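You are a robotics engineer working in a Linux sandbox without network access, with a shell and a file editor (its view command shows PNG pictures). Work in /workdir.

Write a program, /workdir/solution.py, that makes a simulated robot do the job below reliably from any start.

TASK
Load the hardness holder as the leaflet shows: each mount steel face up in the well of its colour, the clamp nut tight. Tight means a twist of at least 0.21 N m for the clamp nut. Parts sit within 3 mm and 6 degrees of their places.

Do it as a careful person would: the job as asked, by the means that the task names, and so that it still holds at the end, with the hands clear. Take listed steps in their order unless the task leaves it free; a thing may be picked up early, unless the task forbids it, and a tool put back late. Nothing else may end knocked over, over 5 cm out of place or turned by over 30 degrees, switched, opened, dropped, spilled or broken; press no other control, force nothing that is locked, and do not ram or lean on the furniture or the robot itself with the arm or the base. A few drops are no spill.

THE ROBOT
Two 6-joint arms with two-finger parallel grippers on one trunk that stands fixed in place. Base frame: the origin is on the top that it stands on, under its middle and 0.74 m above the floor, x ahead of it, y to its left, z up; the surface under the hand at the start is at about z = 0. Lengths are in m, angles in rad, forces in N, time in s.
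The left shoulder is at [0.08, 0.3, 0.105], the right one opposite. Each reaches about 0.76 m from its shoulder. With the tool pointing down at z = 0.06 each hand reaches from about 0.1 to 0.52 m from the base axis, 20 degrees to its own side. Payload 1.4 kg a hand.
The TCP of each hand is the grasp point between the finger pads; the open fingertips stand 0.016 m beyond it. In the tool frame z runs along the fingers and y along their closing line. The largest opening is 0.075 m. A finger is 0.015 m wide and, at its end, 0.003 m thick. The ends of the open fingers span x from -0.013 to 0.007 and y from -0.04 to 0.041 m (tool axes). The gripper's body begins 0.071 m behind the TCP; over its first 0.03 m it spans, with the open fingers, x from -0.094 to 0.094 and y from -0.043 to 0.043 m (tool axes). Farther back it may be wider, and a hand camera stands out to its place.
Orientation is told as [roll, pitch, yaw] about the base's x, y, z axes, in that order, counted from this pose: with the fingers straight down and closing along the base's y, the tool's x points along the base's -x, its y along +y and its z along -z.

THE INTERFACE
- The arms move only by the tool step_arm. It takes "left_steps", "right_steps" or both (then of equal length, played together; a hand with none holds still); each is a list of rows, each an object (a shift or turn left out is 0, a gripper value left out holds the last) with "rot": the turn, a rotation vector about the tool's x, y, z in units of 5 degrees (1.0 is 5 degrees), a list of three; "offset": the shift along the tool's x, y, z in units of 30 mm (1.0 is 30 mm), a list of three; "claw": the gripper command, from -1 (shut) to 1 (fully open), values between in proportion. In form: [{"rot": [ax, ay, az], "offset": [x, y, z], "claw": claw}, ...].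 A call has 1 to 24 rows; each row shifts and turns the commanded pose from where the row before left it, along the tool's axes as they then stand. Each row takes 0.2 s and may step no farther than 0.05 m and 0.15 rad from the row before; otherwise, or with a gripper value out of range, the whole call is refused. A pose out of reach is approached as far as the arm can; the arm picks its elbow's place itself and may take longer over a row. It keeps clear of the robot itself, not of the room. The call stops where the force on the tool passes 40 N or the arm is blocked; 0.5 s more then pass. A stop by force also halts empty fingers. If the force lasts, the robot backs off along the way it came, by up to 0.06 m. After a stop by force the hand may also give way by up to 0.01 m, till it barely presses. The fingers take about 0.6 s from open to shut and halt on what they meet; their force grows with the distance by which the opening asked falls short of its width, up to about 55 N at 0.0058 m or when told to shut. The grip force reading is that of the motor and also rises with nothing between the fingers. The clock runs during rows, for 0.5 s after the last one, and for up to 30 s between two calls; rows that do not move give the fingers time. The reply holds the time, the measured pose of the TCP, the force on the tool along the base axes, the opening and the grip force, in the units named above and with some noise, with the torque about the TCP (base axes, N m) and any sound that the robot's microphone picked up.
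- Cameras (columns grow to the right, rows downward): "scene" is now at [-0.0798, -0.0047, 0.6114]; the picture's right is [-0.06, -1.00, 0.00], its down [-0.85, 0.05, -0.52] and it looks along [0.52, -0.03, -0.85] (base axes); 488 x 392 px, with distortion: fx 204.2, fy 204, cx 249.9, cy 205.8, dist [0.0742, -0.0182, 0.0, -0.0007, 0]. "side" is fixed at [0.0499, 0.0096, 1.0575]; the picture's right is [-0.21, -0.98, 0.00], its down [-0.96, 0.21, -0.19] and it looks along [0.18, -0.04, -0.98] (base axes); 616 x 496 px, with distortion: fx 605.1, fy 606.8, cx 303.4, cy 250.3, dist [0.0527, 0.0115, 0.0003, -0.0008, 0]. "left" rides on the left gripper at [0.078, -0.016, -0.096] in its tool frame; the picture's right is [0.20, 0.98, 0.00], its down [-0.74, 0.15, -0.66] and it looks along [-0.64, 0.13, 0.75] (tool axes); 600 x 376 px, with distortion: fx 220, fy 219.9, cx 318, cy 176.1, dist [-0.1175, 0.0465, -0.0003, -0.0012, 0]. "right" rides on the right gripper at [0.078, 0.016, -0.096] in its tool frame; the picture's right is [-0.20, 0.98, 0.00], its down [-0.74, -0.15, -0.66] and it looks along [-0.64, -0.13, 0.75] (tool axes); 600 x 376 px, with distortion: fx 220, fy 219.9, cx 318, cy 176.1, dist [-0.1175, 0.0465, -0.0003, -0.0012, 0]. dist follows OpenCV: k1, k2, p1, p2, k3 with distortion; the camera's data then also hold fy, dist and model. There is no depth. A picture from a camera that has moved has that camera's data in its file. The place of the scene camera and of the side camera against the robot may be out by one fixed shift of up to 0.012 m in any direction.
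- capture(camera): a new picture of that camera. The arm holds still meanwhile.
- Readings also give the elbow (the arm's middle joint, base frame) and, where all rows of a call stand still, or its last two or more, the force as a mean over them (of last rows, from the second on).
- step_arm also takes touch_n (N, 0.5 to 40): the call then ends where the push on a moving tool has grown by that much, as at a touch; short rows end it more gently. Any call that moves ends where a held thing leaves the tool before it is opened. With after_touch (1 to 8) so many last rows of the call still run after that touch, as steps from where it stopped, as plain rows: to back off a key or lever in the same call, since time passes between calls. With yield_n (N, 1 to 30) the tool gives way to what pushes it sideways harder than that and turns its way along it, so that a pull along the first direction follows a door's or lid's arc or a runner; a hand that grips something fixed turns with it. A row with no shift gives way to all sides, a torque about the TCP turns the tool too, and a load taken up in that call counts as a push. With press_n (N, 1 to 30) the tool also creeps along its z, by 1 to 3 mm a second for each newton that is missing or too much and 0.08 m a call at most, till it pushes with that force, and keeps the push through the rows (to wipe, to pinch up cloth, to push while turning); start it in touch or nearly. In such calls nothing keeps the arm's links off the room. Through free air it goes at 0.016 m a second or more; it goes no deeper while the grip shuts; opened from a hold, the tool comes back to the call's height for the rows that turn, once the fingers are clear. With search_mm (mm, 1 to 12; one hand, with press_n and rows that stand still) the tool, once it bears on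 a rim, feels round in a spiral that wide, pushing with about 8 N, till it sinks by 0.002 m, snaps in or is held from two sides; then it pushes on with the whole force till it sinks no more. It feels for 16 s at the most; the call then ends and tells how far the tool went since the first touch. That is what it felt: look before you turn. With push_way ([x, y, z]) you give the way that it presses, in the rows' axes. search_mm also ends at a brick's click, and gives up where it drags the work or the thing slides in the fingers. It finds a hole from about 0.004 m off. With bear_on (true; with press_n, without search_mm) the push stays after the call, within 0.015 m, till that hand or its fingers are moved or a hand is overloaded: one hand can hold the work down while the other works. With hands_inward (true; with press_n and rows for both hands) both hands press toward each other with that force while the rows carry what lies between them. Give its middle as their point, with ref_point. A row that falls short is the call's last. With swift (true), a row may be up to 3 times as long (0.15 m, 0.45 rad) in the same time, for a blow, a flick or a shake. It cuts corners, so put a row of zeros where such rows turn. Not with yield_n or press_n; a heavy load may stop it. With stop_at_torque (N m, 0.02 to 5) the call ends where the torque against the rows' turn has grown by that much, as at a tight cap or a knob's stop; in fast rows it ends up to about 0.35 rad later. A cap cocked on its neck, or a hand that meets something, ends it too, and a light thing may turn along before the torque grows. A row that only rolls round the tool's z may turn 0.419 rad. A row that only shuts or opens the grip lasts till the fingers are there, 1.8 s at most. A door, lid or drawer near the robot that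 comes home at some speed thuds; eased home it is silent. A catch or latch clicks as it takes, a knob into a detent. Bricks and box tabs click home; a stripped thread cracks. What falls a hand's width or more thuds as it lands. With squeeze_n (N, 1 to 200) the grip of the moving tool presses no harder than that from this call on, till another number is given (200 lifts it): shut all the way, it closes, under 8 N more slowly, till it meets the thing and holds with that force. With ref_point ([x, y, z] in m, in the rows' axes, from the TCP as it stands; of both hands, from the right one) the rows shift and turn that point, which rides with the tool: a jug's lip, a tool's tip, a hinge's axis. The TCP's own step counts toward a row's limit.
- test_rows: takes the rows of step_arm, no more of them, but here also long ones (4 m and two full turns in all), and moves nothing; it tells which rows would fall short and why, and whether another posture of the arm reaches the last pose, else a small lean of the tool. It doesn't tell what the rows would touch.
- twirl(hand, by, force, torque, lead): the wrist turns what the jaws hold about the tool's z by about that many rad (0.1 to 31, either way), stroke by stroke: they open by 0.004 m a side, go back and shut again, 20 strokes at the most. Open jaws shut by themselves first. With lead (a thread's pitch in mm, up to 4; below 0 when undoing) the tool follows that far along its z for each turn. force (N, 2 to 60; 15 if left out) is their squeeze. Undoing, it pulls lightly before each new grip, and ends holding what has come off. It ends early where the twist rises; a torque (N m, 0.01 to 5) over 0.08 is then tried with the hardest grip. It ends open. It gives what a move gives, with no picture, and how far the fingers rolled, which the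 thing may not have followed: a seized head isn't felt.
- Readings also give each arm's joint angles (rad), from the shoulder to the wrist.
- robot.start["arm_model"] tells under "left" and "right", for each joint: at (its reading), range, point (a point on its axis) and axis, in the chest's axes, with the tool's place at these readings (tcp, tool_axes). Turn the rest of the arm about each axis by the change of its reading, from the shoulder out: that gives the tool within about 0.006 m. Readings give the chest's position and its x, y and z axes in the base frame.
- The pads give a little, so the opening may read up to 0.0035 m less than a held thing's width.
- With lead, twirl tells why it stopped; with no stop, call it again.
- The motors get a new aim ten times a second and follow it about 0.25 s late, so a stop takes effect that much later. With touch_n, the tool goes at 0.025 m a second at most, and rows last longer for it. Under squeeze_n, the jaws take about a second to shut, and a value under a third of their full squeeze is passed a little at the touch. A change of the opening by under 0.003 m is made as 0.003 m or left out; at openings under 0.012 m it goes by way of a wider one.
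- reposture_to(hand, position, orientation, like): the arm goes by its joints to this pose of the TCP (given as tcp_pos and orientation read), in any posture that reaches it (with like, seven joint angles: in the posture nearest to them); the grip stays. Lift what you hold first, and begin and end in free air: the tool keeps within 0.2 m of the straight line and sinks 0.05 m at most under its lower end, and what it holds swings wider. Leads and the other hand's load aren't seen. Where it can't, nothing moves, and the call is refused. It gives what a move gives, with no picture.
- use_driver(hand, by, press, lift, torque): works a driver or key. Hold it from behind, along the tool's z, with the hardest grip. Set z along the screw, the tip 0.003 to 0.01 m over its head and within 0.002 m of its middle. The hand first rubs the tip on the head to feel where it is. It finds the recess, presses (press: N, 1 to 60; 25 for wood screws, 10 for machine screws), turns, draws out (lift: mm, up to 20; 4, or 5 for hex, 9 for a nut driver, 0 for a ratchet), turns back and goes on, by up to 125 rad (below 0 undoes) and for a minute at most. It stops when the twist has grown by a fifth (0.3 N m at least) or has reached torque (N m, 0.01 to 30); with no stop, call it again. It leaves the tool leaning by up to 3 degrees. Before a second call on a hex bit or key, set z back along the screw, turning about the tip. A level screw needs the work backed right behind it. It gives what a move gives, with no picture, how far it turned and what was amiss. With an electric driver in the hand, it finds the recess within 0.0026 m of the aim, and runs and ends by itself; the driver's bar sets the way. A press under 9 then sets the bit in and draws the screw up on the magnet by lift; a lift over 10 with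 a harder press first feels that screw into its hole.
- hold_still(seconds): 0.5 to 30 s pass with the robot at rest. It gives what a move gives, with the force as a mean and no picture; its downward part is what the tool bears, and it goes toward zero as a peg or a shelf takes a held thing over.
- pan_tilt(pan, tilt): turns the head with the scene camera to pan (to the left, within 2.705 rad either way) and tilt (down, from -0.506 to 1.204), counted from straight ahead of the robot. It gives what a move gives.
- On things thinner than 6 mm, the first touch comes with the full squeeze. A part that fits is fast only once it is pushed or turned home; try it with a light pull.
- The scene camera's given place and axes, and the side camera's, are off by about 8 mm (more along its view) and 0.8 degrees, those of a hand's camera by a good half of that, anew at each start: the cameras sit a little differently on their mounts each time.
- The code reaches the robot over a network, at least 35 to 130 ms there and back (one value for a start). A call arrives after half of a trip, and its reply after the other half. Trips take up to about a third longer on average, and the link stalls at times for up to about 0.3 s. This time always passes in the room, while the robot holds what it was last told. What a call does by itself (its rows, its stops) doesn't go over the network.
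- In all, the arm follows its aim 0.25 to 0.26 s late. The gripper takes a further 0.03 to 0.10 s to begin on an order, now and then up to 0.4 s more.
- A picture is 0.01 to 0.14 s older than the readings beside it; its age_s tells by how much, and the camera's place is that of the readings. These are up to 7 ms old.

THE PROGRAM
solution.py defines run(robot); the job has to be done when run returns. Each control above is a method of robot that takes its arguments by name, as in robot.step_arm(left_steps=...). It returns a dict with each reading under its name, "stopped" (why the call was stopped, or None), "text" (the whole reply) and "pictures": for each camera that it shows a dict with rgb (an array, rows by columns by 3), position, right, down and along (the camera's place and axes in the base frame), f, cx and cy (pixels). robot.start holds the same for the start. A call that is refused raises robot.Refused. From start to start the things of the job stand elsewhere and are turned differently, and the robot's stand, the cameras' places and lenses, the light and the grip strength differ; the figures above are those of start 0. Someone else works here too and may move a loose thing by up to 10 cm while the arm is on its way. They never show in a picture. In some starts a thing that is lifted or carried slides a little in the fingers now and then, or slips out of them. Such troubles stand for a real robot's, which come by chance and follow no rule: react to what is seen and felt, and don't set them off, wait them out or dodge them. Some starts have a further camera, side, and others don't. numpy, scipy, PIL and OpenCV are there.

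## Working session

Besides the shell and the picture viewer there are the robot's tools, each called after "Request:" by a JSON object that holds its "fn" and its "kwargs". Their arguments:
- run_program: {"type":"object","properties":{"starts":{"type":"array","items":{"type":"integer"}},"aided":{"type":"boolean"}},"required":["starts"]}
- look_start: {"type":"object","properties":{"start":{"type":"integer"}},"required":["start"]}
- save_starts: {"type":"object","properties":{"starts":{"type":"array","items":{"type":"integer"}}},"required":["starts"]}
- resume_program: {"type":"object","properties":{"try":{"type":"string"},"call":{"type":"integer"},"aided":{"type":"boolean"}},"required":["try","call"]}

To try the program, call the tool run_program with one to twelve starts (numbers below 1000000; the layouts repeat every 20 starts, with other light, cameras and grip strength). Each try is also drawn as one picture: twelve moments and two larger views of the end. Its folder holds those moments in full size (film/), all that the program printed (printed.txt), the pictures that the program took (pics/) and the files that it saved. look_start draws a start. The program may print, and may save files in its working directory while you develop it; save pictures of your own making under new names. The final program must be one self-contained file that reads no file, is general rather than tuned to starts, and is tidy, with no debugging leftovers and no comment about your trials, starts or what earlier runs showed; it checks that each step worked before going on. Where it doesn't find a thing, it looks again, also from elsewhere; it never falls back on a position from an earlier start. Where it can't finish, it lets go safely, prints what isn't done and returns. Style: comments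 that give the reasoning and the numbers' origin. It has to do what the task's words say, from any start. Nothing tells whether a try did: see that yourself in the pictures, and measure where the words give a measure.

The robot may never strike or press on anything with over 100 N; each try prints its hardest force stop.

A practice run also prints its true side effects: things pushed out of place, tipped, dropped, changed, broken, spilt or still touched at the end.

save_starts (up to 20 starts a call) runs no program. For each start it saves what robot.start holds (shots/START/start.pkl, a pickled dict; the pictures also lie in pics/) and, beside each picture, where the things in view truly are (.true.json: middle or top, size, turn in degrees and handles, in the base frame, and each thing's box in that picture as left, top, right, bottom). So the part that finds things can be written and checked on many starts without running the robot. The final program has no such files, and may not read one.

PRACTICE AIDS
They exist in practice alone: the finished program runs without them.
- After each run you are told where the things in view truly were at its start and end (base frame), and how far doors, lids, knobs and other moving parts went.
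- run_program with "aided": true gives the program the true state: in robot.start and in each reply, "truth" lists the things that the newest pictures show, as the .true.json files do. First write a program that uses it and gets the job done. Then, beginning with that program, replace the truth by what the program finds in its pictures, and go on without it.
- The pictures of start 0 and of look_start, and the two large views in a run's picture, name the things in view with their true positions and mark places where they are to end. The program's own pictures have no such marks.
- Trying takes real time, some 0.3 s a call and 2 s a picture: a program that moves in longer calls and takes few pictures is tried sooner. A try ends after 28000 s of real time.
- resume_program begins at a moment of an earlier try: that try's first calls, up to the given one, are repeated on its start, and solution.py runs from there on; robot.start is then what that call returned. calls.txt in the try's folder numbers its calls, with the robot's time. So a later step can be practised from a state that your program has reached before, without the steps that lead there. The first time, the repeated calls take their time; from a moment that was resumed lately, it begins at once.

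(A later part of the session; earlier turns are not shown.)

```bash
cd /workdir && cat src/g_plan.py; cat show.py replay.py; ls runs | tail -20
```

```text
# ------------------------------------------------------------------------------------------------
# Choosing where to look from, how to grip and where to set down
# ------------------------------------------------------------------------------------------------

# How far below a part's top it is pinched. The fingertips reach 5 mm further, and have to stay
# above the plate when the part is in its seat.
PINCH_DEPTH = {'mount': .004, 'pin': .007, 'cover': .006, 'washer': 0., 'nut': .005}
# A part that is let go on its rim falls flat if it leans less than atan(width / height), which is
# 56 degrees for a mount and 19 for a pin. These limits (rad) keep well inside that.
SAFE_LEAN = {'mount': .6, 'pin': .15, 'cover': .08, 'washer': .3, 'nut': .5}
YAWS = np.radians(np.arange(0, 360, 15))
PITCHES = np.radians([-40, -32, -24, -16, -8, 0, 8, 16, 24, 32, 40])
# Tool axes with a level closing line, by pitch and yaw.
ATTITUDES = turn(2, YAWS) @ turn(1, PITCHES)[:, None] @ DOWN
HOVER = .03
RELAY_COST = 2.5        # what one more pick and place is worth, against awkward poses


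def shortfall(value, least, enough):
    """A cost that is 0 from `enough` on, 1 at `least`, and infinite below that."""
    return np.where(value < least, np.inf, (np.maximum(enough - value, 0) / (enough - least)) ** 2)


def pose_costs(arm, p, R, gap, but):
    """How awkward tool poses are, for the joints and for what stands around."""
    q, margin = arm.solve(p, R)
    cost = 2 * shortfall(np.minimum(margin, arm.solve(p + HOVER * UP, R)[1]), .03, .25)
    fine = np.isfinite(cost)
    if fine.any():
        fingers, rest, clutter = arm.clearances(q[fine], gap, but)
        # The robot's own body is known only to 12 mm; the robot itself has the last word on that.
        cost[fine] += (3 * shortfall(fingers, .0005, .008) + 2 * shortfall(rest, .003, .025)
                       + 6 * shortfall(clutter, -.08, .01)
                       + 5 * shortfall(arm.own_clearance(q[fine]), -.012, .03))
    return cost


def viewpoint(arm, target, distance, wanted=-UP, tried=()):
    """Cost, posture and line of sight for a look at the target, as near the wanted way as can be.

    Lines of sight that were tried before are avoided.
    """
    yaw, pitch, aside, scale = (grid.ravel() for grid in np.meshgrid(
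        YAWS, np.radians(range(-30, 31, 10)), (-.5, 0, .5), (.8, 1, 1.2)))
    R = turn(2, yaw) @ turn(1, pitch) @ DOWN
    # These rays are drawn well above the fingertips in the picture.
    ray = apply(R @ arm.camera_axes, unit(np.c_[aside, 0 * aside - .4, 0 * aside + 1]))
    p = target - distance * scale[:, None] * ray - R @ arm.camera_place
    q, margin = arm.solve(p, R)
    cost = (shortfall(margin, 0, .1) + 6 * (1 - ray @ wanted) + .3 * np.abs(q - arm.q).max(1)
            + np.abs(aside) + 2 * np.abs(scale - 1) + shortfall(p[:, 2], .07, .08))
    for way in tried:
        cost += 3 * shortfall(np.linalg.norm(ray - way, axis=1), 0, .6)
    likely = cost.argsort()[:400]
    fingers, rest, clutter = arm.clearances(q[likely], WIDEST, [arm.held])
    room = np.min([fingers, rest, arm.own_clearance(q[likely])], 0)
    cost = cost[likely] + shortfall(room, .02, .04) + shortfall(clutter, -.02, .02)
    best = likely[cost.argmin()]
    return cost.min(), q[best], ray[best]


def opening(part):
    return 2 * part.radius + .012


def grip_pose(part, p, R, yaw, pitch):
    """Tool poses that close squarely across a part's axis, about along the level line at `yaw`."""
    closing = turn(2, yaw)[..., 1]
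    closing = unit(closing - (closing @ R[:, 2])[..., None] * R[:, 2])
    up = unit(UP - closing[..., 2:] * closing)
    tool = np.stack([np.cross(closing, up), closing, up], -1) @ turn(1, pitch) @ DOWN
    # Near the top of a standing part, near the +z end of a lying pin, else in the middle.
    end = (abs(R[2, 2]) > .5 or part.kind == 'pin') * (1 if R[2, 2] > -.5 else -1)
    place = p + end * R[:, 2] * (part.height / 2 - PINCH_DEPTH[part.kind]) - tool @ PINCH
    # On a low part the pinch moves up a little, so that the fingertips clear the ground.
    tips = place[..., None, :] + gripper_points(opening(part))[0][:16] @ transposed(tool)
    lack = np.clip(.0015 - (tips[..., 2] - ground(tips)).min(-1), 0, .004)
    return place + lack[..., None] * UP, tool


def grips(arm, part, yaws=None, pitches=PITCHES):
    """The ways to take a part where it is: cost, yaw, pitch, and the part's pose in the tool."""
    p, R = part.p, part.R
    if yaws is None:
        yaws = (YAWS if abs(R[2, 2]) > .5 else YAWS[::12]) + np.arctan2(R[1, 2], R[0, 2])
    yaw, pitch = (grid.ravel() for grid in np.meshgrid(yaws, pitches))
    place, tool = grip_pose(part, p, R, yaw, pitch)
    cost = (pose_costs(arm, place, tool, opening(part), [part]) + 2 * pitch ** 2
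            + shortfall(-np.abs(tool[:, 2, 1]), -.45, 0))
    order = cost.argsort()[:np.isfinite(cost).sum()]
    back = transposed(tool[order])
    return cost[order], yaw[order], pitch[order], apply(back, p - place[order]), back @ R


def standing_costs(arm, part, p, gap):
    """Costs, by pitch and yaw, of having the hand on the part while it stands upright at p."""
    place, tool = grip_pose(part, p, np.eye(3), *np.meshgrid(YAWS, PITCHES))
    return pose_costs(arm, place, tool, gap, [part]) + 2 * PITCHES[:, None] ** 2


class Seat:
    """Where a part belongs: its middle, the turns that it may have, and the arms that may do it.

    `rim` is the height at which its underside meets the seat, and `play` how well it must be aimed.
    """

    def __init__(self, part, xy, floor, rim, play, yaws, arms):
        self.p = np.array([xy[0], xy[1], floor + part.height / 2])
        self.floor, self.rim, self.play = floor, rim, play
        self.yaws, self.arms = np.array(yaws), arms
        # The hand can spin the nut only about its own axis, so that has to be upright.
        self.slant_cost = 300 if part.kind == 'nut' else 3


class Move:
    """One pick and place: the arm, the grip's yaw and pitch, and the part's pose at the end."""

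    def __init__(self, cost=np.inf, arm=None, yaw=0., pitch=0., p=None, R=None, final=False):
        self.cost, self.arm, self.yaw, self.pitch = cost, arm, yaw, pitch
        self.p, self.R, self.final = p, R, final


def cheapest(moves):
    return min(moves, key=lambda move: move.cost, default=Move())


def direct_move(arm, part, ways, seat):
    """The best of these grips for taking the part straight to its seat."""
    cost, yaw, pitch, held_p, held_R = ways
    R = turn(2, seat.yaws)
    tool = R @ transposed(held_R)[:, None]
    # Part and fingers may end 2 mm high; the part then drops that far when it is let go.
    place = seat.p + .002 * UP - apply(tool, held_p[:, None])
    # A slanting tool is less sure in place, and sees the seat less well.
    cost = cost[:, None] + seat.slant_cost * tilt(tool @ DOWN) ** 2
    over = place + (seat.rim - seat.floor) * UP
    cost = cost + 2 * shortfall(arm.solve(over, tool)[1], .03, .15)
    # Only the likeliest are worth the test for clearance.
    likely = np.unravel_index(cost.ravel().argsort()[:min(np.isfinite(cost).sum(), 400)], cost.shape)
    if not len(likely[0]):
        return Move()
    cost = cost[likely] + pose_costs(arm, place[likely], tool[likely], 2 * part.radius + .006, [part])
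    grip, end = (index[cost.argmin()] for index in likely)
    return Move(cost.min(), arm, yaw[grip], pitch[grip], seat.p, R[end], True)


class Relays:
    """Free spots on the board for setting a part down, and the cost of going on from each."""

    def __init__(self, world, arms, part, seat):
        self.part, width = part, part.solids[0][1]
        spots = np.mgrid[-.055:.14:.035, -.29:.3:.03, 0:1].reshape(3, -1).T + BOARD[4] * UP
        room = np.min([np.linalg.norm((spots - centre)[:, :2], axis=1) - radius
                       for centre, _, radius, _ in world.cylinders([part])], 0)
        spots = spots[(room > width + .018) & inside(BOARD, spots, -min(width + .015, .06))
                      & ~inside(PLATE, spots, width + .008)]
        self.spots = spots[np.abs(spots[:, 1]).argsort()[:40]]
        self.standing = {arm: np.array([standing_costs(arm, part, spot + part.height / 2 * UP,
                                                       opening(part)) for spot in self.spots])
                         .reshape(-1, *ATTITUDES.shape[:2]) for arm in arms}
        # From a standing part, by its turn: the hand keeps its pitch and its yaw on the part.
        self.upright = np.full((len(self.spots), len(YAWS)), np.inf)
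        for arm in seat.arms if seat else ():
            there = (standing_costs(arm, part, seat.p + .002 * UP, 2 * part.radius + .006)
                     + seat.slant_cost * PITCHES[:, None] ** 2)
            there = np.min([np.roll(there, -step, 1) for step in yaw_steps(seat.yaws)], 0)
            self.upright = np.minimum(self.upright, np.stack(
                [(self.standing[arm] + np.roll(there, step, 1)).min((1, 2))
                 for step in range(len(YAWS))], 1))
        if not seat:
            self.upright[:] = 0
        # From a lying part, by where its top points: the hand has to come leaning over that end.
        best = np.min(list(self.standing.values()), 0)
        self.lying = 2 * RELAY_COST + 3 + np.minimum(
            best[:, -2:].min(1), np.roll(best[:, :2].min(1), len(YAWS) // 2, 1))

    def move(self, arm, ways):
        """The best of these grips for a move to one of the spots, counting what is then left."""
        part, (cost, yaw, pitch, held_p, held_R) = self.part, (values[:120] for values in ways)
        R = ATTITUDES @ held_R[:, None, None]
        lean, safe = tilt(R), SAFE_LEAN[part.kind]
        heading = yaw_steps(np.arctan2(R[..., 1, 2], R[..., 0, 2]))
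        onward = self.upright[:, yaw_steps(spin(R))] + 5 * shortfall(-lean, -safe, 0) ** 2
        if part.kind == 'mount':    # on its side it is steady within 33 degrees
            onward = np.minimum(onward, self.lying[:, heading]
                                + 3 * shortfall(-np.abs(lean - np.pi / 2), -.4, 0))
        total = RELAY_COST + cost[:, None, None] + self.standing[arm][:, None] + onward
        likely = total.ravel().argsort()[:min(np.isfinite(total).sum(), 60)]
        if not len(likely):
            return Move()
        spot, grip, *attitude = np.unravel_index(likely, total.shape)
        tool, R = ATTITUDES[tuple(attitude)], R[(grip, *attitude)]
        p = self.spots[spot] + part.rise(R)[:, None] * UP
        # The table was for an upright part held as usual; this is the pose as it will truly be.
        total = total.ravel()[likely] + np.maximum(0, pose_costs(
            arm, p + .001 * UP - apply(tool, held_p[grip]), tool, opening(part), [part])
            - self.standing[arm][(spot, *attitude)])
        best = total.argmin()
        return Move(total[best], arm, yaw[grip[best]], pitch[grip[best]], p[best], R[best])


def yaw_steps(angles):
    return np.round(angles / YAWS[1]).astype(int) % len(YAWS)


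def plan(world, arms, part, seat, ways):
    """The best next move for a part, given each arm's ways to grip it. No seat: just aside."""
    ways = {arm: way for arm, way in ways.items() if len(way[0])}
    moves = [direct_move(arm, part, way, seat) for arm, way in ways.items()
             if seat and arm in seat.arms and (part.kind != 'mount' or part.steel == 'seen')]
    if ways and cheapest(moves).cost > RELAY_COST + min(way[0][0] for way in ways.values()) + 1:
        relays = Relays(world, arms, part, seat)
        moves += [relays.move(arm, way) for arm, way in ways.items()]
    return cheapest(moves)


import sys,glob,cv2
from mont import montage
def show(run,ns,cols=3,scale=1,crop=None,path='v/a.png'):
    ims=[];lab=[]
    for n in ns:
        for f in glob.glob(f'runs/{run}/pics/{n:03d}_*.png'):
            im=cv2.imread(f)[...,::-1];ims.append(im if crop is None else im[crop[0]:crop[1],crop[2]:crop[3]]);lab.append(n)
    montage(ims,cols,path,scale,lab)
if __name__=='__main__':
    a=sys.argv;ns=eval(a[2])
    if len(a)>3: show(a[1],ns,int(a[3]),2,(20,230,170,440))
    else: show(a[1],ns)
import pickle,glob,cv2,numpy as np
def loadlog(run):
    L=pickle.load(open(f'/workdir/runs/{run}/log.pkl','rb'));F=[f for f in sorted(glob.glob(f'/workdir/runs/{run}/pics/*.png'),key=lambda f:int(f.split('/')[-1].split('_')[0])) if '/000_' not in f]
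    caps=[e for e in L if e[0]=='capture'];F=F[len(F)-len(caps):]
    for e,f in zip(caps,F): e[3]['file']=f
    return L
def rgb(e): return np.ascontiguousarray(cv2.imread(e[3]['file'])[...,::-1])
005_start2
005_start4
006_start15
006_start4
007_start15
008_start15
009_start15
010_start15
011_start21
011_start22
011_start23
011_start24
011_start25
011_start26
011_start27
011_start28
011_start31
011_start32
011_start33
011_start36
```

Request:
{"fn": "run_program", "kwargs": {"starts": [35,22,24], "aided": true}}

```text
start 35: the program ran to its end; ended at 627 s after 466 calls; force stops 0; side effects: none; picture: runs/012_start35/film.png
truly, at the start (base frame, m): polished mount middle [0.395, 0.18, 0.02], turned -176.0 degrees; polished mount middle [0.416, 0.008, 0.02], turned 161.0 degrees; polished mount middle [0.133, 0.069, 0.01], turned 180.0 degrees; polished mount middle [0.137, -0.068, 0.01], turned -139.0 degrees; polished mount middle [0.194, 0.345, 0.01], turned -151.0 degrees; polished mount middle [0.299, 0.296, 0.02], turned -51.0 degrees; guide pin middle [0.33, 0.338, 0.017], turned 148.0 degrees; guide pin middle [0.398, 0.243, 0.027], turned -157.0 degrees; window cover middle [0.333, -0.282, 0.02], turned -22.0 degrees; clamp washer middle [0.23, 0.265, 0.02], turned -90.0 degrees; clamp nut middle [0.165, -0.012, 0.008], turned -96.0 degrees; blue t-shirt middle [0.312, 0.472, 0.044], its own corners (two of the hem, then the upper outer ends) [[0.32, 0.378, 0.003], [0.294, 0.482, 0.002], [0.441, 0.391, 0.012], [0.253, 0.403, 0.001]], the middle of its top edge [0.344, 0.582, 0.005], 12% lying open; yellow duster middle [0.267, -0.489, 0.018], its own corners [[0.304, -0.417, 0.001], [0.345, -0.531, 0.001], [0.293, -0.564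, 0.016], [0.185, -0.499, 0.001]], 23% lying open; hardness holder leaflet middle [0.589, -0.06, 0.133], turned -91.0 degrees; grey kit board middle [0.315, 0.0, 0.011], turned -90.0 degrees; holder base middle [0.28, 0.0, 0.045], turned -90.0 degrees
truly, at the end (base frame, m): polished mount middle [0.28, -0.054, 0.032], turned -90.0 degrees; polished mount middle [0.327, -0.027, 0.032], turned -94.0 degrees; polished mount middle [0.327, 0.027, 0.032], turned -90.0 degrees; polished mount middle [0.28, 0.054, 0.032], turned -90.0 degrees; polished mount middle [0.233, 0.027, 0.032], turned -90.0 degrees; polished mount middle [0.233, -0.027, 0.032], turned -90.0 degrees; guide pin middle [0.214, 0.0, 0.039], turned 147.0 degrees; guide pin middle [0.346, 0.0, 0.039], turned -7.0 degrees; window cover middle [0.333, -0.282, 0.02], turned -21.0 degrees; clamp washer middle [0.23, 0.265, 0.02], turned -90.0 degrees; clamp nut middle [0.165, -0.012, 0.008], turned -96.0 degrees; blue t-shirt middle [0.306, 0.472, 0.04], its own corners (two of the hem, then the upper outer ends) [[0.32, 0.378, 0.002], [0.294, 0.482, 0.002], [0.443, 0.393, 0.012], [0.253, 0.403, 0.001]], the middle of its top edge [0.344, 0.582, 0.005], 13% lying open; yellow duster middle [0.267, -0.489, 0.018], its own corners [[0.304, -0.417, 0.001], [0.345, -0.531, 0.001], [0.293, -0.564, 0.016], [0.185, -0.499, 0.001]], 23% lying open; grey kit board middle [0.315, 0.0, 0.011], turned -90.0 degrees; holder base middle [0.28, 0.0, 0.045], turned -90.0 degrees; hardness holder leaflet middle [0.589, -0.06, 0.133], turned -91.0 degrees
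Not done: the window cover would not go to its place
calls 466 clock 626.9 real 1095

start 22: the program ran to its end; ended at 368 s after 277 calls; force stops 0; side effects: none; picture: runs/012_start22/film.png
truly, at the start (base frame, m): polished mount middle [0.401, -0.037, 0.02], turned 89.0 degrees; polished mount middle [0.235, -0.229, 0.02], turned -86.0 degrees; polished mount middle [0.162, 0.213, 0.015], turned -86.0 degrees; polished mount middle [0.246, -0.379, 0.02], turned -100.0 degrees; polished mount middle [0.408, -0.177, 0.02], turned 153.0 degrees; polished mount middle [0.214, 0.053, 0.02], turned 70.0 degrees; guide pin middle [0.231, 0.114, 0.027], turned 30.0 degrees; guide pin middle [0.306, 0.243, 0.017], turned 84.0 degrees; window cover middle [0.355, -0.305, 0.02], turned -90.0 degrees; clamp washer middle [0.23, 0.165, 0.02], turned -90.0 degrees; clamp nut middle [0.421, 0.125, 0.018], turned -168.0 degrees; blue t-shirt middle [0.312, 0.372, 0.044], its own corners (two of the hem, then the upper outer ends) [[0.32, 0.278, 0.003], [0.294, 0.382, 0.002], [0.441, 0.291, 0.012], [0.253, 0.303, 0.001]], the middle of its top edge [0.344, 0.482, 0.005], 12% lying open; hardness holder leaflet middle [0.573, -0.144, 0.133], turned -86.0 degrees; grey kit board middle [0.315, -0.1, 0.011], turned -90.0 degrees; holder base middle [0.28, -0.1, 0.045], turned -90.0 degrees; yellow duster middle [0.267, -0.589, 0.018], its own corners [[0.304, -0.517, 0.001], [0.345, -0.631, 0.001], [0.293, -0.664, 0.016], [0.185, -0.599, 0.001]], 23% lying open
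truly, at the end (base frame, m): polished mount middle [0.28, -0.154, 0.032], turned -89.0 degrees; polished mount middle [0.327, -0.127, 0.032], turned -90.0 degrees; polished mount middle [0.228, 0.06, 0.025], turned -44.0 degrees; polished mount middle [0.28, -0.045, 0.032], turned -92.0 degrees; polished mount middle [0.233, -0.073, 0.032], turned -90.0 degrees; polished mount middle [0.234, -0.127, 0.032], turned -90.0 degrees; guide pin middle [0.231, 0.114, 0.027], turned 30.0 degrees; guide pin middle [0.306, 0.243, 0.017], turned 84.0 degrees; window cover middle [0.355, -0.305, 0.02], turned -90.0 degrees; clamp washer middle [0.23, 0.165, 0.02], turned -90.0 degrees; clamp nut middle [0.421, 0.125, 0.018], turned -168.0 degrees; holder base middle [0.28, -0.1, 0.045], turned -90.0 degrees; blue t-shirt middle [0.312, 0.374, 0.042], its own corners (two of the hem, then the upper outer ends) [[0.32, 0.278, 0.003], [0.294, 0.382, 0.002], [0.443, 0.293, 0.012], [0.253, 0.303, 0.001]], the middle of its top edge [0.344, 0.482, 0.005], 12% lying open; grey kit board middle [0.315, -0.1, 0.011], turned -90.0 degrees; hardness holder leaflet middle [0.573, -0.144, 0.133], turned -86.0 degrees
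Not done: the green mount would not go to its place
calls 277 clock 367.7 real 748

start 24: the program ran to its end; ended at 552 s after 428 calls; force stops 0; side effects: none; picture: runs/012_start24/film.png
truly, at the start (base frame, m): polished mount middle [0.382, 0.266, 0.02], turned -40.0 degrees; polished mount middle [0.202, -0.274, 0.02], turned 180.0 degrees; polished mount middle [0.394, 0.125, 0.02], turned -171.0 degrees; polished mount middle [0.155, -0.235, 0.01], turned 110.0 degrees; polished mount middle [0.299, 0.121, 0.02], turned 36.0 degrees; polished mount middle [0.143, 0.286, 0.01], turned -87.0 degrees; guide pin middle [0.404, -0.088, 0.027], turned -81.0 degrees; guide pin middle [0.405, 0.216, 0.027], turned 178.0 degrees; window cover middle [0.355, -0.205, 0.02], turned -90.0 degrees; clamp washer middle [0.23, 0.265, 0.02], turned -90.0 degrees; clamp nut middle [0.28, 0.286, 0.018], turned 76.0 degrees; blue t-shirt middle [0.312, 0.472, 0.044], its own corners (two of the hem, then the upper outer ends) [[0.32, 0.378, 0.003], [0.294, 0.482, 0.002], [0.441, 0.391, 0.012], [0.253, 0.403, 0.001]], the middle of its top edge [0.344, 0.582, 0.005], 12% lying open; yellow duster middle [0.267, -0.489, 0.018], its own corners [[0.304, -0.417, 0.001], [0.345, -0.531, 0.001], [0.293, -0.564, 0.016], [0.185, -0.499, 0.001]], 23% lying open; hardness holder leaflet middle [0.572, 0.034, 0.133], turned -95.0 degrees; grey kit board middle [0.315, 0.0, 0.011], turned -90.0 degrees; holder base middle [0.28, 0.0, 0.045], turned -90.0 degrees
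truly, at the end (base frame, m): polished mount middle [0.28, -0.054, 0.032], turned -90.0 degrees; polished mount middle [0.326, -0.027, 0.032], turned -90.0 degrees; polished mount middle [0.327, 0.027, 0.032], turned -90.0 degrees; polished mount middle [0.28, 0.054, 0.032], turned -89.0 degrees; polished mount middle [0.233, 0.027, 0.032], turned -87.0 degrees; polished mount middle [0.233, -0.027, 0.032], turned -89.0 degrees; guide pin middle [0.404, -0.088, 0.027], turned -81.0 degrees; guide pin middle [0.422, 0.202, 0.016], turned -128.0 degrees; window cover middle [0.355, -0.205, 0.02], turned -90.0 degrees; clamp washer middle [0.23, 0.265, 0.02], turned -90.0 degrees; clamp nut middle [0.28, 0.286, 0.018], turned 77.0 degrees; yellow duster middle [0.267, -0.489, 0.018], its own corners [[0.304, -0.417, 0.001], [0.345, -0.531, 0.001], [0.293, -0.564, 0.016], [0.185, -0.499, 0.001]], 23% lying open; hardness holder leaflet middle [0.572, 0.034, 0.133], turned -95.0 degrees; grey kit board middle [0.315, 0.0, 0.011], turned -90.0 degrees; holder base middle [0.28, 0.0, 0.045], turned -90.0 degrees; blue t-shirt middle [0.311, 0.476, 0.041], its own corners (two of the hem, then the upper outer ends) [[0.32, 0.378, 0.003], [0.294, 0.482, 0.002], [0.443, 0.393, 0.012], [0.253, 0.403, 0.001]], the middle of its top edge [0.344, 0.582, 0.005], 12% lying open
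Not done: there is no way to take the second guide pin
calls 428 clock 551.4 real 1669
```

```bash
cd /workdir; cut -c1-210 runs/012_start35/out.txt | head -150
```

```text
6 search ['yellow mount', 'white mount', 'black mount', 'first guide pin', 'second guide pin', 'window cover', 'washer', 'clamp nut']
8 search ['yellow mount', 'white mount', 'black mount', 'first guide pin', 'second guide pin', 'window cover', 'washer']
10 search ['yellow mount', 'second guide pin', 'window cover']
12 search ['yellow mount', 'second guide pin', 'window cover']
14 search ['yellow mount', 'second guide pin', 'window cover']
16 search ['window cover']
21 search ['window cover']
24 search ['window cover']
27 search []
29 search []
32 search []
34 search []
34 plan green (-147.7 68.5 10.0 T0 y-91) q2.0 seen true(-147 69 10 T0 y-90) left cost 0.0 yaw 315 pitch 0 FINAL [46.8 27.  32. ] T0
37   pick green (-147.5 70.8 9.9 T0 y-90) q3.0 seen true(-147 69 10 T0 y-90) fix 0.92/148 err [  1.3  -0.3 -33. ]
39   pick green (-147.5 70.9 10.0 T0 y-91) q3.5 seen true(-147 69 10 T0 y-90) fix 0.80/119 err [  2.3   1.4 -13.3]
41   pick green (-148.0 70.7 10.0 T0 y-90) q3.9 seen true(-147 69 10 T0 y-90) fix 0.60/75 err [1.1 1.  0.4]
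43   shut 29.0
44   feel green (-146.9 71.5 9.9 T1 y-90) q3.9 seen true(-146 70 10 T0 y-90) fix 0.56/57 sup 0.93 grip [-1.1  0.2 16.3] [0.9 0.1] gap 29.0 F [-0.3  0.4  5.1]
46   feel green (-146.0 71.9 38.5 T2 y-90) q3.9 seen true(-146 71 39 T0 y-91) fix 0.89/115 sup 0.90 grip [-1.4  0.2 16.4] [1.4 0.1] gap 29.0 F [-0.4 -0.3 -3.2]
46 put green (-146.0 71.9 38.5 T2 y-90) q3.9 seen true(-146 71 39 T0 y-91) left cost 0.0 yaw 0 pitch 0 FINAL [46.8 27.  32. ] T0
48   feel green (45.2 22.2 58.0 T1 y-1) q3.9 seen true(45 21 60 T2 y-2) fix 0.88/398 sup 0.93 grip [-1.2  0.2 16.4] [1.2 0.2] gap 29.0 F [-0.9 -0.3  0.9]
51   feel green (45.7 25.8 46.9 T0 y-1) q3.9 seen true(45 25 48 T2 y-1) fix 0.87/385 sup 0.92 grip [-1.2  0.1 16.4] [1.2 0.2] gap 29.0 F [ 0.2 -0.3  1.4]
53   feel green (46.9 28.3 40.5 T0 y-0) q3.9 seen true(47 28 42 T2 y0) fix 0.85/373 sup 0.92 grip [-1.1  0.1 16.3] [1.2 0.2] gap 29.0 F [-1.  0.  1.]
53   lined up 1.3 yaw -0.2
57   feel green (46.0 26.9 47.1 T0 y-0) q3.9 seen true(46 26 49 T2 y0) fix 0.86/386 sup 0.93 grip [-1.1  0.1 16.3] [1.3 0.2] gap 29.0 F [ 0.3 -0.3  0.8]
59   feel green (46.5 27.1 43.0 T0 y1) q3.9 seen true(46 26 44 T2 y0) fix 0.85/380 sup 0.94 grip [-1.   0.1 16.2] [1.2 0.2] gap 29.0 F [-0.5  0.5  1.6]
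59   lined up 0.3 yaw 0.9
61   feel green (44.9 28.1 38.3 T0 y1) q3.9 seen true(45 27 40 T2 y0) fix 0.84/372 sup 0.90 grip [-1.   0.2 16.1] [1.  0.2] gap 29.0 F [2.7 0.1 8.8]
61   STUCK
65   feel green (43.5 25.4 46.2 T0 y-1) q3.9 seen true(43 25 48 T2 y-1) fix 0.87/388 sup 0.91 grip [-1.   0.1 16.1] [1.  0.2] gap 29.0 F [-1.3  0.4  0.5]
67   feel green (48.0 26.0 41.6 T0 y1) q3.9 seen true(48 25 43 T1 y0) fix 0.85/376 sup 0.94 grip [-1.   0.3 16. ] [1.  0.2] gap 29.0 F [-1.7  0.2  1. ]
67   lined up 1.6 yaw 0.9
71   feel green (44.5 26.0 47.2 T0 y-2) q3.9 seen true(44 25 48 T2 y-2) fix 0.86/384 sup 0.92 grip [-1.   0.1 16. ] [1.  0.2] gap 29.0 F [0.  0.1 1.7]
73   feel green (46.9 25.8 44.2 T0 y1) q3.9 seen true(47 25 45 T1 y0) fix 0.85/382 sup 0.95 grip [-0.9  0.2 16. ] [0.9 0.1] gap 29.0 F [0.3 0.3 1.6]
73   lined up 1.2 yaw 0.9
75   feel green (47.0 27.2 33.9 T1 y1) q3.9 seen true(47 27 35 T1 y0) fix 0.83/370 sup 0.96 grip [-0.9  0.2 15.9] [0.9 0.1] gap 29.0 F [ 0.3 -0.2  1.4]
77   feel green (47.1 27.3 31.2 T1 y1) q3.9 seen true(47 27 32 T1 y0) fix 0.83/362 sup 0.97 grip [-0.9  0.2 15.9] [0.9 0.1] gap 29.0 F [-0.2 -0.3  5.1]
80   check 0.83 32 [ 0.  -0.5 -0.1]
80 SEATED green (46.8 26.5 31.9 T0 y2) q3.9 seen true(47 27 32 T0 y0)
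80 plan blue (-143.4 -68.0 10.0 T0 y-50) q2.9 seen true(-143 -68 10 T0 y-49) left cost 0.0 yaw 330 pitch 0 FINAL [ 0. 54. 32.] T0
83   pick blue (-143.8 -68.5 10.0 T0 y-49) q4.4 seen true(-143 -68 10 T0 y-49) fix 0.90/273 err [  2.4   0.  -32.9]
85   pick blue (-144.0 -68.4 10.0 T0 y-50) q5.2 seen true(-143 -68 10 T0 y-49) fix 0.90/246 err [  0.8  -0.1 -14.4]
87   pick blue (-144.0 -68.0 9.9 T0 y-49) q4.8 seen true(-143 -68 10 T0 y-49) fix 0.88/213 err [ 0.2 -0.6 -1.1]
89   shut 28.6
90   feel blue (-143.9 -68.6 9.5 T1 y-49) q4.8 seen true(-143 -68 10 T0 y-49) fix 0.89/220 sup 0.92 grip [-0.6  0.1 17.8] [ 1.2 -0.1] gap 28.6 F [-0.4  1.   3.5]
92   feel blue (-143.5 -69.6 38.9 T2 y-49) q4.8 seen true(-143 -69 40 T0 y-49) fix 0.90/278 sup 0.95 grip [-0.9  0.1 18.1] [ 1.8 -0.1] gap 28.6 F [-0.5 -0.7 -1.6]
92 put blue (-143.5 -69.6 38.9 T2 y-49) q4.8 seen true(-143 -69 40 T0 y-49) left cost 0.0 yaw 0 pitch 0 FINAL [ 0. 54. 32.] T0
94   feel blue (-3.0 51.3 57.8 T1 y-1) q4.8 seen true(-3 51 59 T2 y-1) fix 0.90/399 sup 0.95 grip [-0.9  0.1 18.2] [ 1.9 -0.1] gap 28.6 F [-0.9  0.1  1.7]
97   feel blue (-1.9 53.3 44.9 T0 y-0) q4.8 seen true(-2 53 46 T2 y0) fix 0.88/365 sup 0.91 grip [-1.1  0.1 18.3] [ 2.3 -0.1] gap 28.6 F [0.4 0.  0.7]
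99   feel blue (-0.1 54.2 40.6 T0 y-0) q4.8 seen true(-1 54 42 T2 y0) fix 0.87/359 sup 0.97 grip [-1.2  0.1 18.4] [ 2.4 -0.1] gap 28.6 F [-1.1  0.5  1.3]
99   lined up 0.2 yaw -0.1
101   feel blue (0.4 54.5 31.3 T0 y-0) q4.8 seen true(0 54 33 T2 y0) fix 0.85/344 sup 0.97 grip [-1.2  0.2 18.4] [ 2.1 -0.1] gap 28.6 F [-0.1  0.   0.3]
103   feel blue (0.4 54.6 31.0 T0 y-0) q4.8 seen true(0 54 33 T2 y0) fix 0.84/357 sup 0.97 grip [-1.1  0.2 18.5] [ 2.  -0.1] gap 28.6 F [-0.4 -0.1  4.9]
106   check 0.88 32 [ 0.  -0.1  0. ]
106 SEATED blue (0.0 53.9 32.0 T0 y-0) q4.8 seen true(0 54 32 T0 y0)
106 plan white (19.3 296.9 20.0 T0 y39) q3.6 seen true(19 296 20 T0 y39) left cost 0.0 yaw 30 pitch 0 FINAL [-46.8 -27.   32. ] T0
108   pick white (19.2 296.5 20.0 T0 y39) q4.9 seen true(19 296 20 T0 y39) fix 0.92/75 err [  0.8  -0.3 -35.1]
110   pick white (19.3 296.5 20.0 T0 y39) q5.5 seen true(19 296 20 T0 y39) fix 0.89/62 err [  0.2   0.8 -14.2]
112   pick white (19.1 296.6 20.0 T0 y39) q5.9 seen true(19 296 20 T0 y39) fix 0.87/54 err [0.2 0.9 0.2]
114   shut 28.6
115   feel white (18.8 296.8 20.1 T1 y40) q5.9 seen true(19 296 20 T0 y39) fix 0.85/54 sup 0.94 grip [-0.2  0.2 16.2] [ 1.  -0.1] gap 28.6 F [-1.6  1.4  4.7]
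117   feel white (18.8 296.8 52.5 T2 y39) q5.9 seen true(19 296 52 T1 y39) fix 0.95/65 sup 0.84 grip [-0.1  0.2 16.1] [ 1.3 -0.1] gap 28.6 F [ 0.6  0.6 -1.8]
117 put white (18.8 296.8 52.5 T2 y39) q5.9 seen true(19 296 52 T1 y39) left cost 0.0 yaw 0 pitch 0 FINAL [-46.8 -27.   32. ] T0
120   feel white (-53.8 -28.1 56.7 T1 y-2) q5.9 seen true(-54 -28 58 T1 y-2) fix 0.92/315 sup 0.89 grip [-0.2  0.2 16. ] [ 1.7 -0.1] gap 28.6 F [-0.1 -0.6  0.8]
123   feel white (-47.5 -26.6 45.6 T0 y-0) q5.9 seen true(-48 -27 47 T1 y0) fix 0.89/320 sup 0.96 grip [-0.1  0.  16. ] [ 1.7 -0.1] gap 28.6 F [-0.8 -0.6  0.6]
125   feel white (-46.2 -26.4 41.3 T0 y0) q5.9 seen true(-47 -26 42 T1 y0) fix 0.90/319 sup 0.97 grip [-0.1 -0.  15.9] [ 1.7 -0.1] gap 28.6 F [-0.6  0.   0.5]
125   lined up 0.8 yaw 0.0
129   feel white (-49.9 -26.5 43.3 T1 y-0) q5.9 seen true(-50 -27 44 T2 y0) fix 0.88/305 sup 0.85 grip [ 0.1  0.1 15.8] [ 1.5 -0.1] gap 28.6 F [ 2.6 -2.6  0. ]
131   feel white (-46.6 -25.9 42.4 T0 y-0) q5.9 seen true(-47 -26 43 T1 y0) fix 0.89/319 sup 0.94 grip [-0.  -0.1 15.8] [ 1.7 -0.1] gap 28.6 F [-2.  -0.1  0.8]
131   lined up 1.1 yaw -0.0
135   feel white (-48.8 -27.9 46.7 T0 y-0) q5.9 seen true(-49 -28 48 T1 y0) fix 0.90/317 sup 0.95 grip [ 0.   0.1 15.8] [ 1.7 -0.1] gap 28.6 F [-0.2 -0.1  1.5]
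137   feel white (-48.1 -28.0 41.0 T0 y-0) q5.9 seen true(-48 -28 42 T1 y0) fix 0.91/306 sup 0.81 grip [ 0.   0.1 15.8] [ 1.7 -0.2] gap 28.6 F [0.5 0.1 1.4]
137   lined up 1.7 yaw -0.3
141   feel white (-47.8 -25.9 44.8 T0 y-0) q5.9 seen true(-48 -26 46 T2 y0) fix 0.90/322 sup 0.90 grip [-0.  -0.1 15.8] [ 1.8 -0.1] gap 28.6 F [ 2.4 -3.3  0.7]
143   feel white (-47.1 -26.4 42.5 T0 y0) q5.9 seen true(-47 -26 43 T2 y0) fix 0.89/313 sup 0.97 grip [-0.1 -0.1 15.8] [ 1.9 -0.1] gap 28.6 F [-0.2 -0.2  0.5]
143   lined up 0.7 yaw 0.1
145   feel white (-46.8 -27.5 34.5 T0 y0) q5.9 seen true(-47 -27 35 T1 y0) fix 0.89/307 sup 0.94 grip [-0.  -0.  15.8] [ 1.8 -0.2] gap 28.6 F [-1.1  0.1  3.1]
147   feel white (-46.4 -27.5 34.1 T0 y0) q5.9 seen true(-47 -27 35 T1 y0) fix 0.89/309 sup 0.95 grip [ 0.   0.  15.8] [ 1.7 -0.2] gap 28.6 F [ 1.1 -2.7  8. ]
150   check 0.74 32 [-0.2 -0.4 -0. ]
150 SEATED white (-47.0 -27.4 32.0 T0 y0) q5.9 seen true(-47 -27 32 T0 y0)
150 plan black (114.9 179.7 20.0 T0 y-85) q2.8 seen true(115 180 20 T0 y-86) left cost 0.0 yaw 315 pitch 0 FINAL [ -0. -54.  32.] T0
152   pick black (115.6 180.1 19.9 T0 y-85) q3.8 seen true(115 180 20 T0 y-86) fix 0.57/272 err [  1.1   1.7 -37.5]
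154   pick black (115.5 180.3 19.9 T0 y-85) q4.5 seen true(115 180 20 T0 y-86) fix 0.56/241 err [  1.2   1.  -14.2]
156   pick black (115.3 180.2 19.9 T0 y-85) q4.9 seen true(115 180 20 T0 y-86) fix 0.56/221 err [ 2.4 -0.4 -0.8]
158   pick black (115.4 180.3 19.9 T0 y-85) q5.1 seen true(115 180 20 T0 y-86) fix 0.56/221 err [ 0.2 -0.5 -1.2]
160   shut 29.0
161   feel black (115.1 178.8 19.8 T1 y-85) q5.1 seen true(115 179 20 T0 y-86) fix 0.56/222 sup 0.83 grip [ 0.2  0.1 17.8] [ 0.8 -0.3] gap 29.0 F [-2.1  1.9  0.4]
163   feel black (114.8 178.9 48.9 T1 y-85) q5.1 seen true(114 179 49 T1 y-86) fix 0.58/262 sup 0.89 grip [-0.1  0.2 18.1] [ 1.4 -0.3] gap 29.0 F [-0.1  0.9 -1.6]
163 put black (114.8 178.9 48.9 T1 y-85) q5.1 seen true(114 179 49 T1 y-86) left cost 0.0 yaw 0 pitch 0 FINAL [ -0. -54.  32.] T0
165   feel black (-6.4 -54.8 56.5 T1 y-2) q5.1 seen true(-7 -55 58 T2 y-2) fix 0.91/323 sup 0.84 grip [ 0.1  0.3 18.1] [ 1.4 -0.3] gap 29.0 F [-0.9  0.   0.6]
168   feel black (1.1 -55.0 45.4 T0 y-0) q5.1 seen true(1 -55 47 T2 y-1) fix 0.91/317 sup 0.77 grip [-0.   0.2 18.1] [ 1.4 -0.3] gap 29.0 F [-0.5 -0.6  1.5]
170   feel black (1.6 -55.3 42.1 T0 y0) q5.1 seen true(1 -56 43 T2 y-1) fix 0.92/311 sup 0.81 grip [-0.1  0.1 18.1] [ 1.5 -0.4] gap 29.0 F [ 2.  -2.7  0.8]
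170   lined up 2.1 yaw 0.0
174   feel black (-2.4 -54.5 41.7 T1 y-0) q5.1 seen true(-3 -55 43 T2 y-1) fix 0.92/308 sup 0.77 grip [-0.   0.2 18.1] [ 1.3 -0.4] gap 29.0 F [ 0.  -0.2  0.8]
176   feel black (-0.9 -54.6 38.1 T0 y-0) q5.1 seen true(-1 -55 39 T2 y-1) fix 0.92/311 sup 0.82 grip [-0.   0.2 18.1] [ 1.2 -0.4] gap 29.0 F [ 3.  -3.9  0.5]
176   lined up 1.1 yaw -0.2
180   feel black (-4.6 -54.7 43.5 T1 y-1) q5.1 seen true(-5 -55 45 T2 y-1) fix 0.91/310 sup 0.74 grip [ 0.1  0.2 18.1] [ 1.  -0.4] gap 29.0 F [ 1.2 -3.3  0.2]
182   feel black (-1.3 -52.2 41.2 T1 y-0) q5.1 seen true(-1 -53 43 T2 y-1) fix 0.92/311 sup 0.74 grip [ 0.1  0.2 18. ] [ 0.8 -0.4] gap 29.0 F [-0.4  0.   1.2]
182   lined up 2.3 yaw -0.0
186   feel black (-3.0 -56.2 47.4 T0 y-1) q5.1 seen true(-3 -57 49 T1 y-1) fix 0.91/316 sup 0.81 grip [ 0.1  0.1 17.9] [ 1.1 -0.5] gap 29.0 F [-0.1 -0.6  1.1]
188   feel black (0.4 -52.6 40.6 T0 y0) q5.1 seen true(0 -53 42 T1 y-1) fix 0.92/312 sup 0.71 grip [ 0.1  0.1 17.9] [ 1.  -0.5] gap 29.0 F [0.  0.3 0.2]
188   lined up 1.5 yaw 0.1
190   feel black (0.4 -53.2 33.0 T0 y0) q5.1 seen true(0 -53 34 T1 y0) fix 0.91/306 sup 0.96 grip [ 0.2  0.1 18. ] [ 0.9 -0.5] gap 29.0 F [-0.1  0.4  1.5]
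192   feel black (0.4 -53.1 31.0 T0 y0) q5.1 seen true(0 -53 32 T1 y0) fix 0.92/306 sup 0.95 grip [ 0.2  0.2 18. ] [ 0.8 -0.5] gap 29.0 F [-0.1 -0.6  4.9]
195   check 0.76 32 [ 0.2 -0.3 -0. ]
195 SEATED black (0.2 -54.3 32.0 T0 y0) q5.1 seen true(0 -54 32 T0 y0)
195 plan red (135.9 7.9 20.0 T0 y-109) q3.0 seen true(136 8 20 T0 y-109) left cost 0.1 yaw 270 pitch -8 FINAL [ 46.8 -27.   32. ] T0
197   pick red (136.3 8.0 20.0 T0 y-108) q4.8 seen true(136 8 20 T0 y-109) fix 0.73/318 err [ -3.6  -1.4 -29.4]
199   pick red (136.1 7.6 20.0 T0 y-108) q4.5 seen true(136 8 20 T0 y-109) fix 0.71/288 err [ -1.6  -0.4 -11.5]
201   pick red (136.1 7.9 20.0 T0 y-108) q3.6 seen true(136 8 20 T0 y-109) fix 0.70/251 err [0.7 0.2 0.9]
203   shut 29.0
204   feel red (136.6 8.1 19.9 T1 y-108) q3.6 seen true(136 8 20 T0 y-109) fix 0.71/249 sup 0.90 grip [-0.1 -0.  16.2] [-8.6  0.2] gap 29.0 F [-1.8 -1.   3.1]
206   feel red (137.1 7.8 51.2 T1 y-108) q3.6 seen true(137 8 51 T0 y-109) fix 0.72/304 sup 0.82 grip [-0.3 -0.  16.2] [-8.5  0.2] gap 29.0 F [-4.9  3.6 -2.1]
206 put red (137.1 7.8 51.2 T1 y-108) q3.6 seen true(137 8 51 T0 y-109) left cost 0.1 yaw 0 pitch 0 FINAL [ 46.8 -27.   32. ] T0
208   feel red (40.6 -30.7 56.9 T2 y-2) q3.6 seen true(40 -31 57 T0 y-3) fix 0.93/330 sup 0.83 grip [-0.1 -0.1 16.6] [-9.7  0.2] gap 29.0 F [-0.4  0.2  1.4]
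211   feel red (46.3 -27.3 48.1 T1 y-0) q3.6 seen true(46 -27 48 T2 y-1) fix 0.93/309 sup 0.86 grip [-0.2 -0.  17. ] [-10.6   0.3] gap 29.0 F [-0.5 -0.2  0.3]
213   feel red (49.1 -25.7 42.0 T0 y0) q3.6 seen true(49 -26 42 T3 y-1) fix 0.92/304 sup 0.85 grip [-0.3  0.  17.2] [-10.9   0.3] gap 29.0 F [-0.1 -0.6  1.2]
213   lined up 2.7 yaw 0.2
217   feel red (42.5 -28.0 46.4 T1 y-1) q3.6 seen true(42 -28 47 T3 y-1) fix 0.93/305 sup 0.79 grip [-0.3  0.2 17.3] [-11.1   0.3] gap 29.0 F [-3.6  2.7 -0.9]
219   feel red (47.6 -27.6 44.7 T0 y0) q3.6 seen true(47 -28 45 T3 y-1) fix 0.93/305 sup 0.88 grip [-0.4  0.1 17.5] [-11.2   0.3] gap 29.0 F [-0.3  0.5  1.5]
219   lined up 1.1 yaw 0.1
223   feel red (45.8 -29.6 46.5 T0 y-1) q3.6 seen true(45 -30 47 T3 y-1) fix 0.94/308 sup 0.92 grip [-0.5  0.2 17.6] [-11.1   0.4] gap 29.0 F [ 1.7 -2.5  0.6]
225   feel red (46.5 -27.5 38.4 T1 y0) q3.6 seen true(46 -28 40 T3 y-1) fix 0.92/296 sup 0.71 grip [ 0.3  0.1 18. ] [-9.8  0.3] gap 29.0 F [ 1.8 -4.3  0.5]
225   lined up 0.4 yaw 0.1
227   feel red (46.1 -27.1 33.2 T2 y-0) q3.6 seen true(46 -27 35 T3 y-1) fix 0.92/290 sup 0.67 grip [ 0.3 -0.  17.9] [-9.2  0.3] gap 29.0 F [ 0.3 -0.8  1.8]
229   feel red (46.4 -26.9 31.7 T3 y-0) q3.6 seen true(46 -27 33 T3 y-1) fix 0.91/286 sup 0.87 grip [ 0.1 -0.1 17.6] [-8.4  0.3] gap 29.0 F [-0.2 -2.   7.5]
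232   check 0.85 34 [-0.1 -0.6 -0.1]
232 SEATED red (46.6 -27.6 31.9 T0 y-3) q3.6 seen true(47 -27 32 T0 y-4)
232 plan yellow (-88.0 346.7 10.0 T0 y-61) q3.2 seen true(-86 345 10 T0 y-61) left cost 0.9 yaw 330 pitch 16 FINAL [-46.8  27.   32. ] T0
235   pick yellow (-87.1 347.8 10.0 T0 y-61) q3.9 seen true(-86 345 10 T0 y-61) fix 0.00/0 err [ 11.4  -3.9 -31.4]
237   pick yellow (-86.3 347.9 10.0 T0 y-62) q3.7 seen true(-86 345 10 T0 y-61) fix 0.00/0 err [  5.2  -1.9 -12.9]
239   pick yellow (-85.9 348.2 10.0 T0 y-62) q4.4 seen true(-86 345 10 T0 y-61) fix 0.00/0 err [ 1.1 -0.8  1.4]
241   shut 29.0
242   feel yellow (-86.0 347.9 10.3 T0 y-62) q4.4 seen true(-87 345 10 T1 y-59) fix 0.00/0 sup 0.84 grip [-3.6  0.3 14.8] [16.8  0.1] gap 29.0 F [ 1.4 -0.2  3.3]
244   feel yellow (-82.9 347.6 43.3 T2 y-62) q4.4 seen true(-82 345 43 T2 y-59) fix 0.00/0 sup 0.87 grip [-3.5  0.3 14.6] [16.6  0.1] gap 29.0 F [-0.1 -0.4 -1.9]
244 put yellow (-82.9 347.6 43.3 T2 y-62) q4.4 seen true(-82 345 43 T2 y-59) left cost 0.4 yaw 0 pitch 0 FINAL [-46.8  27.   32. ] T0
247   feel yellow (-49.5 24.3 56.8 T1 y2) q4.4 seen true(-50 24 59 T2 y2) fix 0.90/270 sup 0.82 grip [-3.6  0.2 14.4] [17.   0.1] gap 29.0 F [-0.3  0.   0.7]
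250   feel yellow (-47.2 27.6 46.5 T0 y0) q4.4 seen true(-47 27 48 T2 y0) fix 0.90/263 sup 0.89 grip [-3.3  0.1 14.4] [16.9  0. ] gap 29.0 F [-0.3 -0.7  1.5]
252   feel yellow (-47.0 27.6 39.1 T1 y0) q4.4 seen true(-47 27 41 T2 y0) fix 0.87/282 sup 0.92 grip [-3.3  0.  14.1] [17.1  0. ] gap 29.0 F [-0.5 -0.7  1.5]
252   lined up 0.8 yaw 0.2
254   feel yellow (-46.7 26.8 31.9 T1 y0) q4.4 seen true(-47 27 34 T3 y0) fix 0.89/274 sup 0.62 grip [-3.2  0.  14.2] [17.1 -0. ] gap 29.0 F [0.3 0.  2.2]
256   feel yellow (-46.7 26.7 31.9 T1 y0) q4.4 seen true(-47 26 34 T3 y0) fix 0.90/272 sup 0.64 grip [-3.2  0.  14.2] [17.1 -0. ] gap 28.8 F [ 0.9 -0.5  5.7]
259   check 0.92 28 [-0.5 -0.6 -0.1]
259 SEATED yellow (-47.3 26.4 31.9 T0 y0) q4.4 seen true(-47 27 32 T0 y0)
259 plan first (118.4 243.4 27.0 T0 y0) q4.5  true(118 243 27 T0 y-67) left cost 0.0 yaw 60 pitch 0 FINAL [66.  0. 39.] T0
261   pick first (118.1 243.1 27.0 T0 y0) q4.5  true(118 243 27 T0 y-67) fix 0.80/65 err [  0.2  -0.3 -37.5]
263   pick first (117.9 243.1 27.0 T0 y0) q5.1  true(118 243 27 T0 y-67) fix 0.88/59 err [ -0.2  -0.7 -16.2]
265   pick first (118.1 242.9 27.0 T0 y0) q4.9  true(118 243 27 T0 y-67) fix 0.93/55 err [-0.5  0.7 -1. ]
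267   shut 10.8
268   feel first (118.3 243.7 27.2 T1 y-0) q4.9  true(118 243 27 T0 y-66) fix 0.91/57 sup 0.86 grip [ 0.  -0.1 21.2] [ 0.2 -0.1] gap 10.8 F [0.5 1.4 5.4]
```

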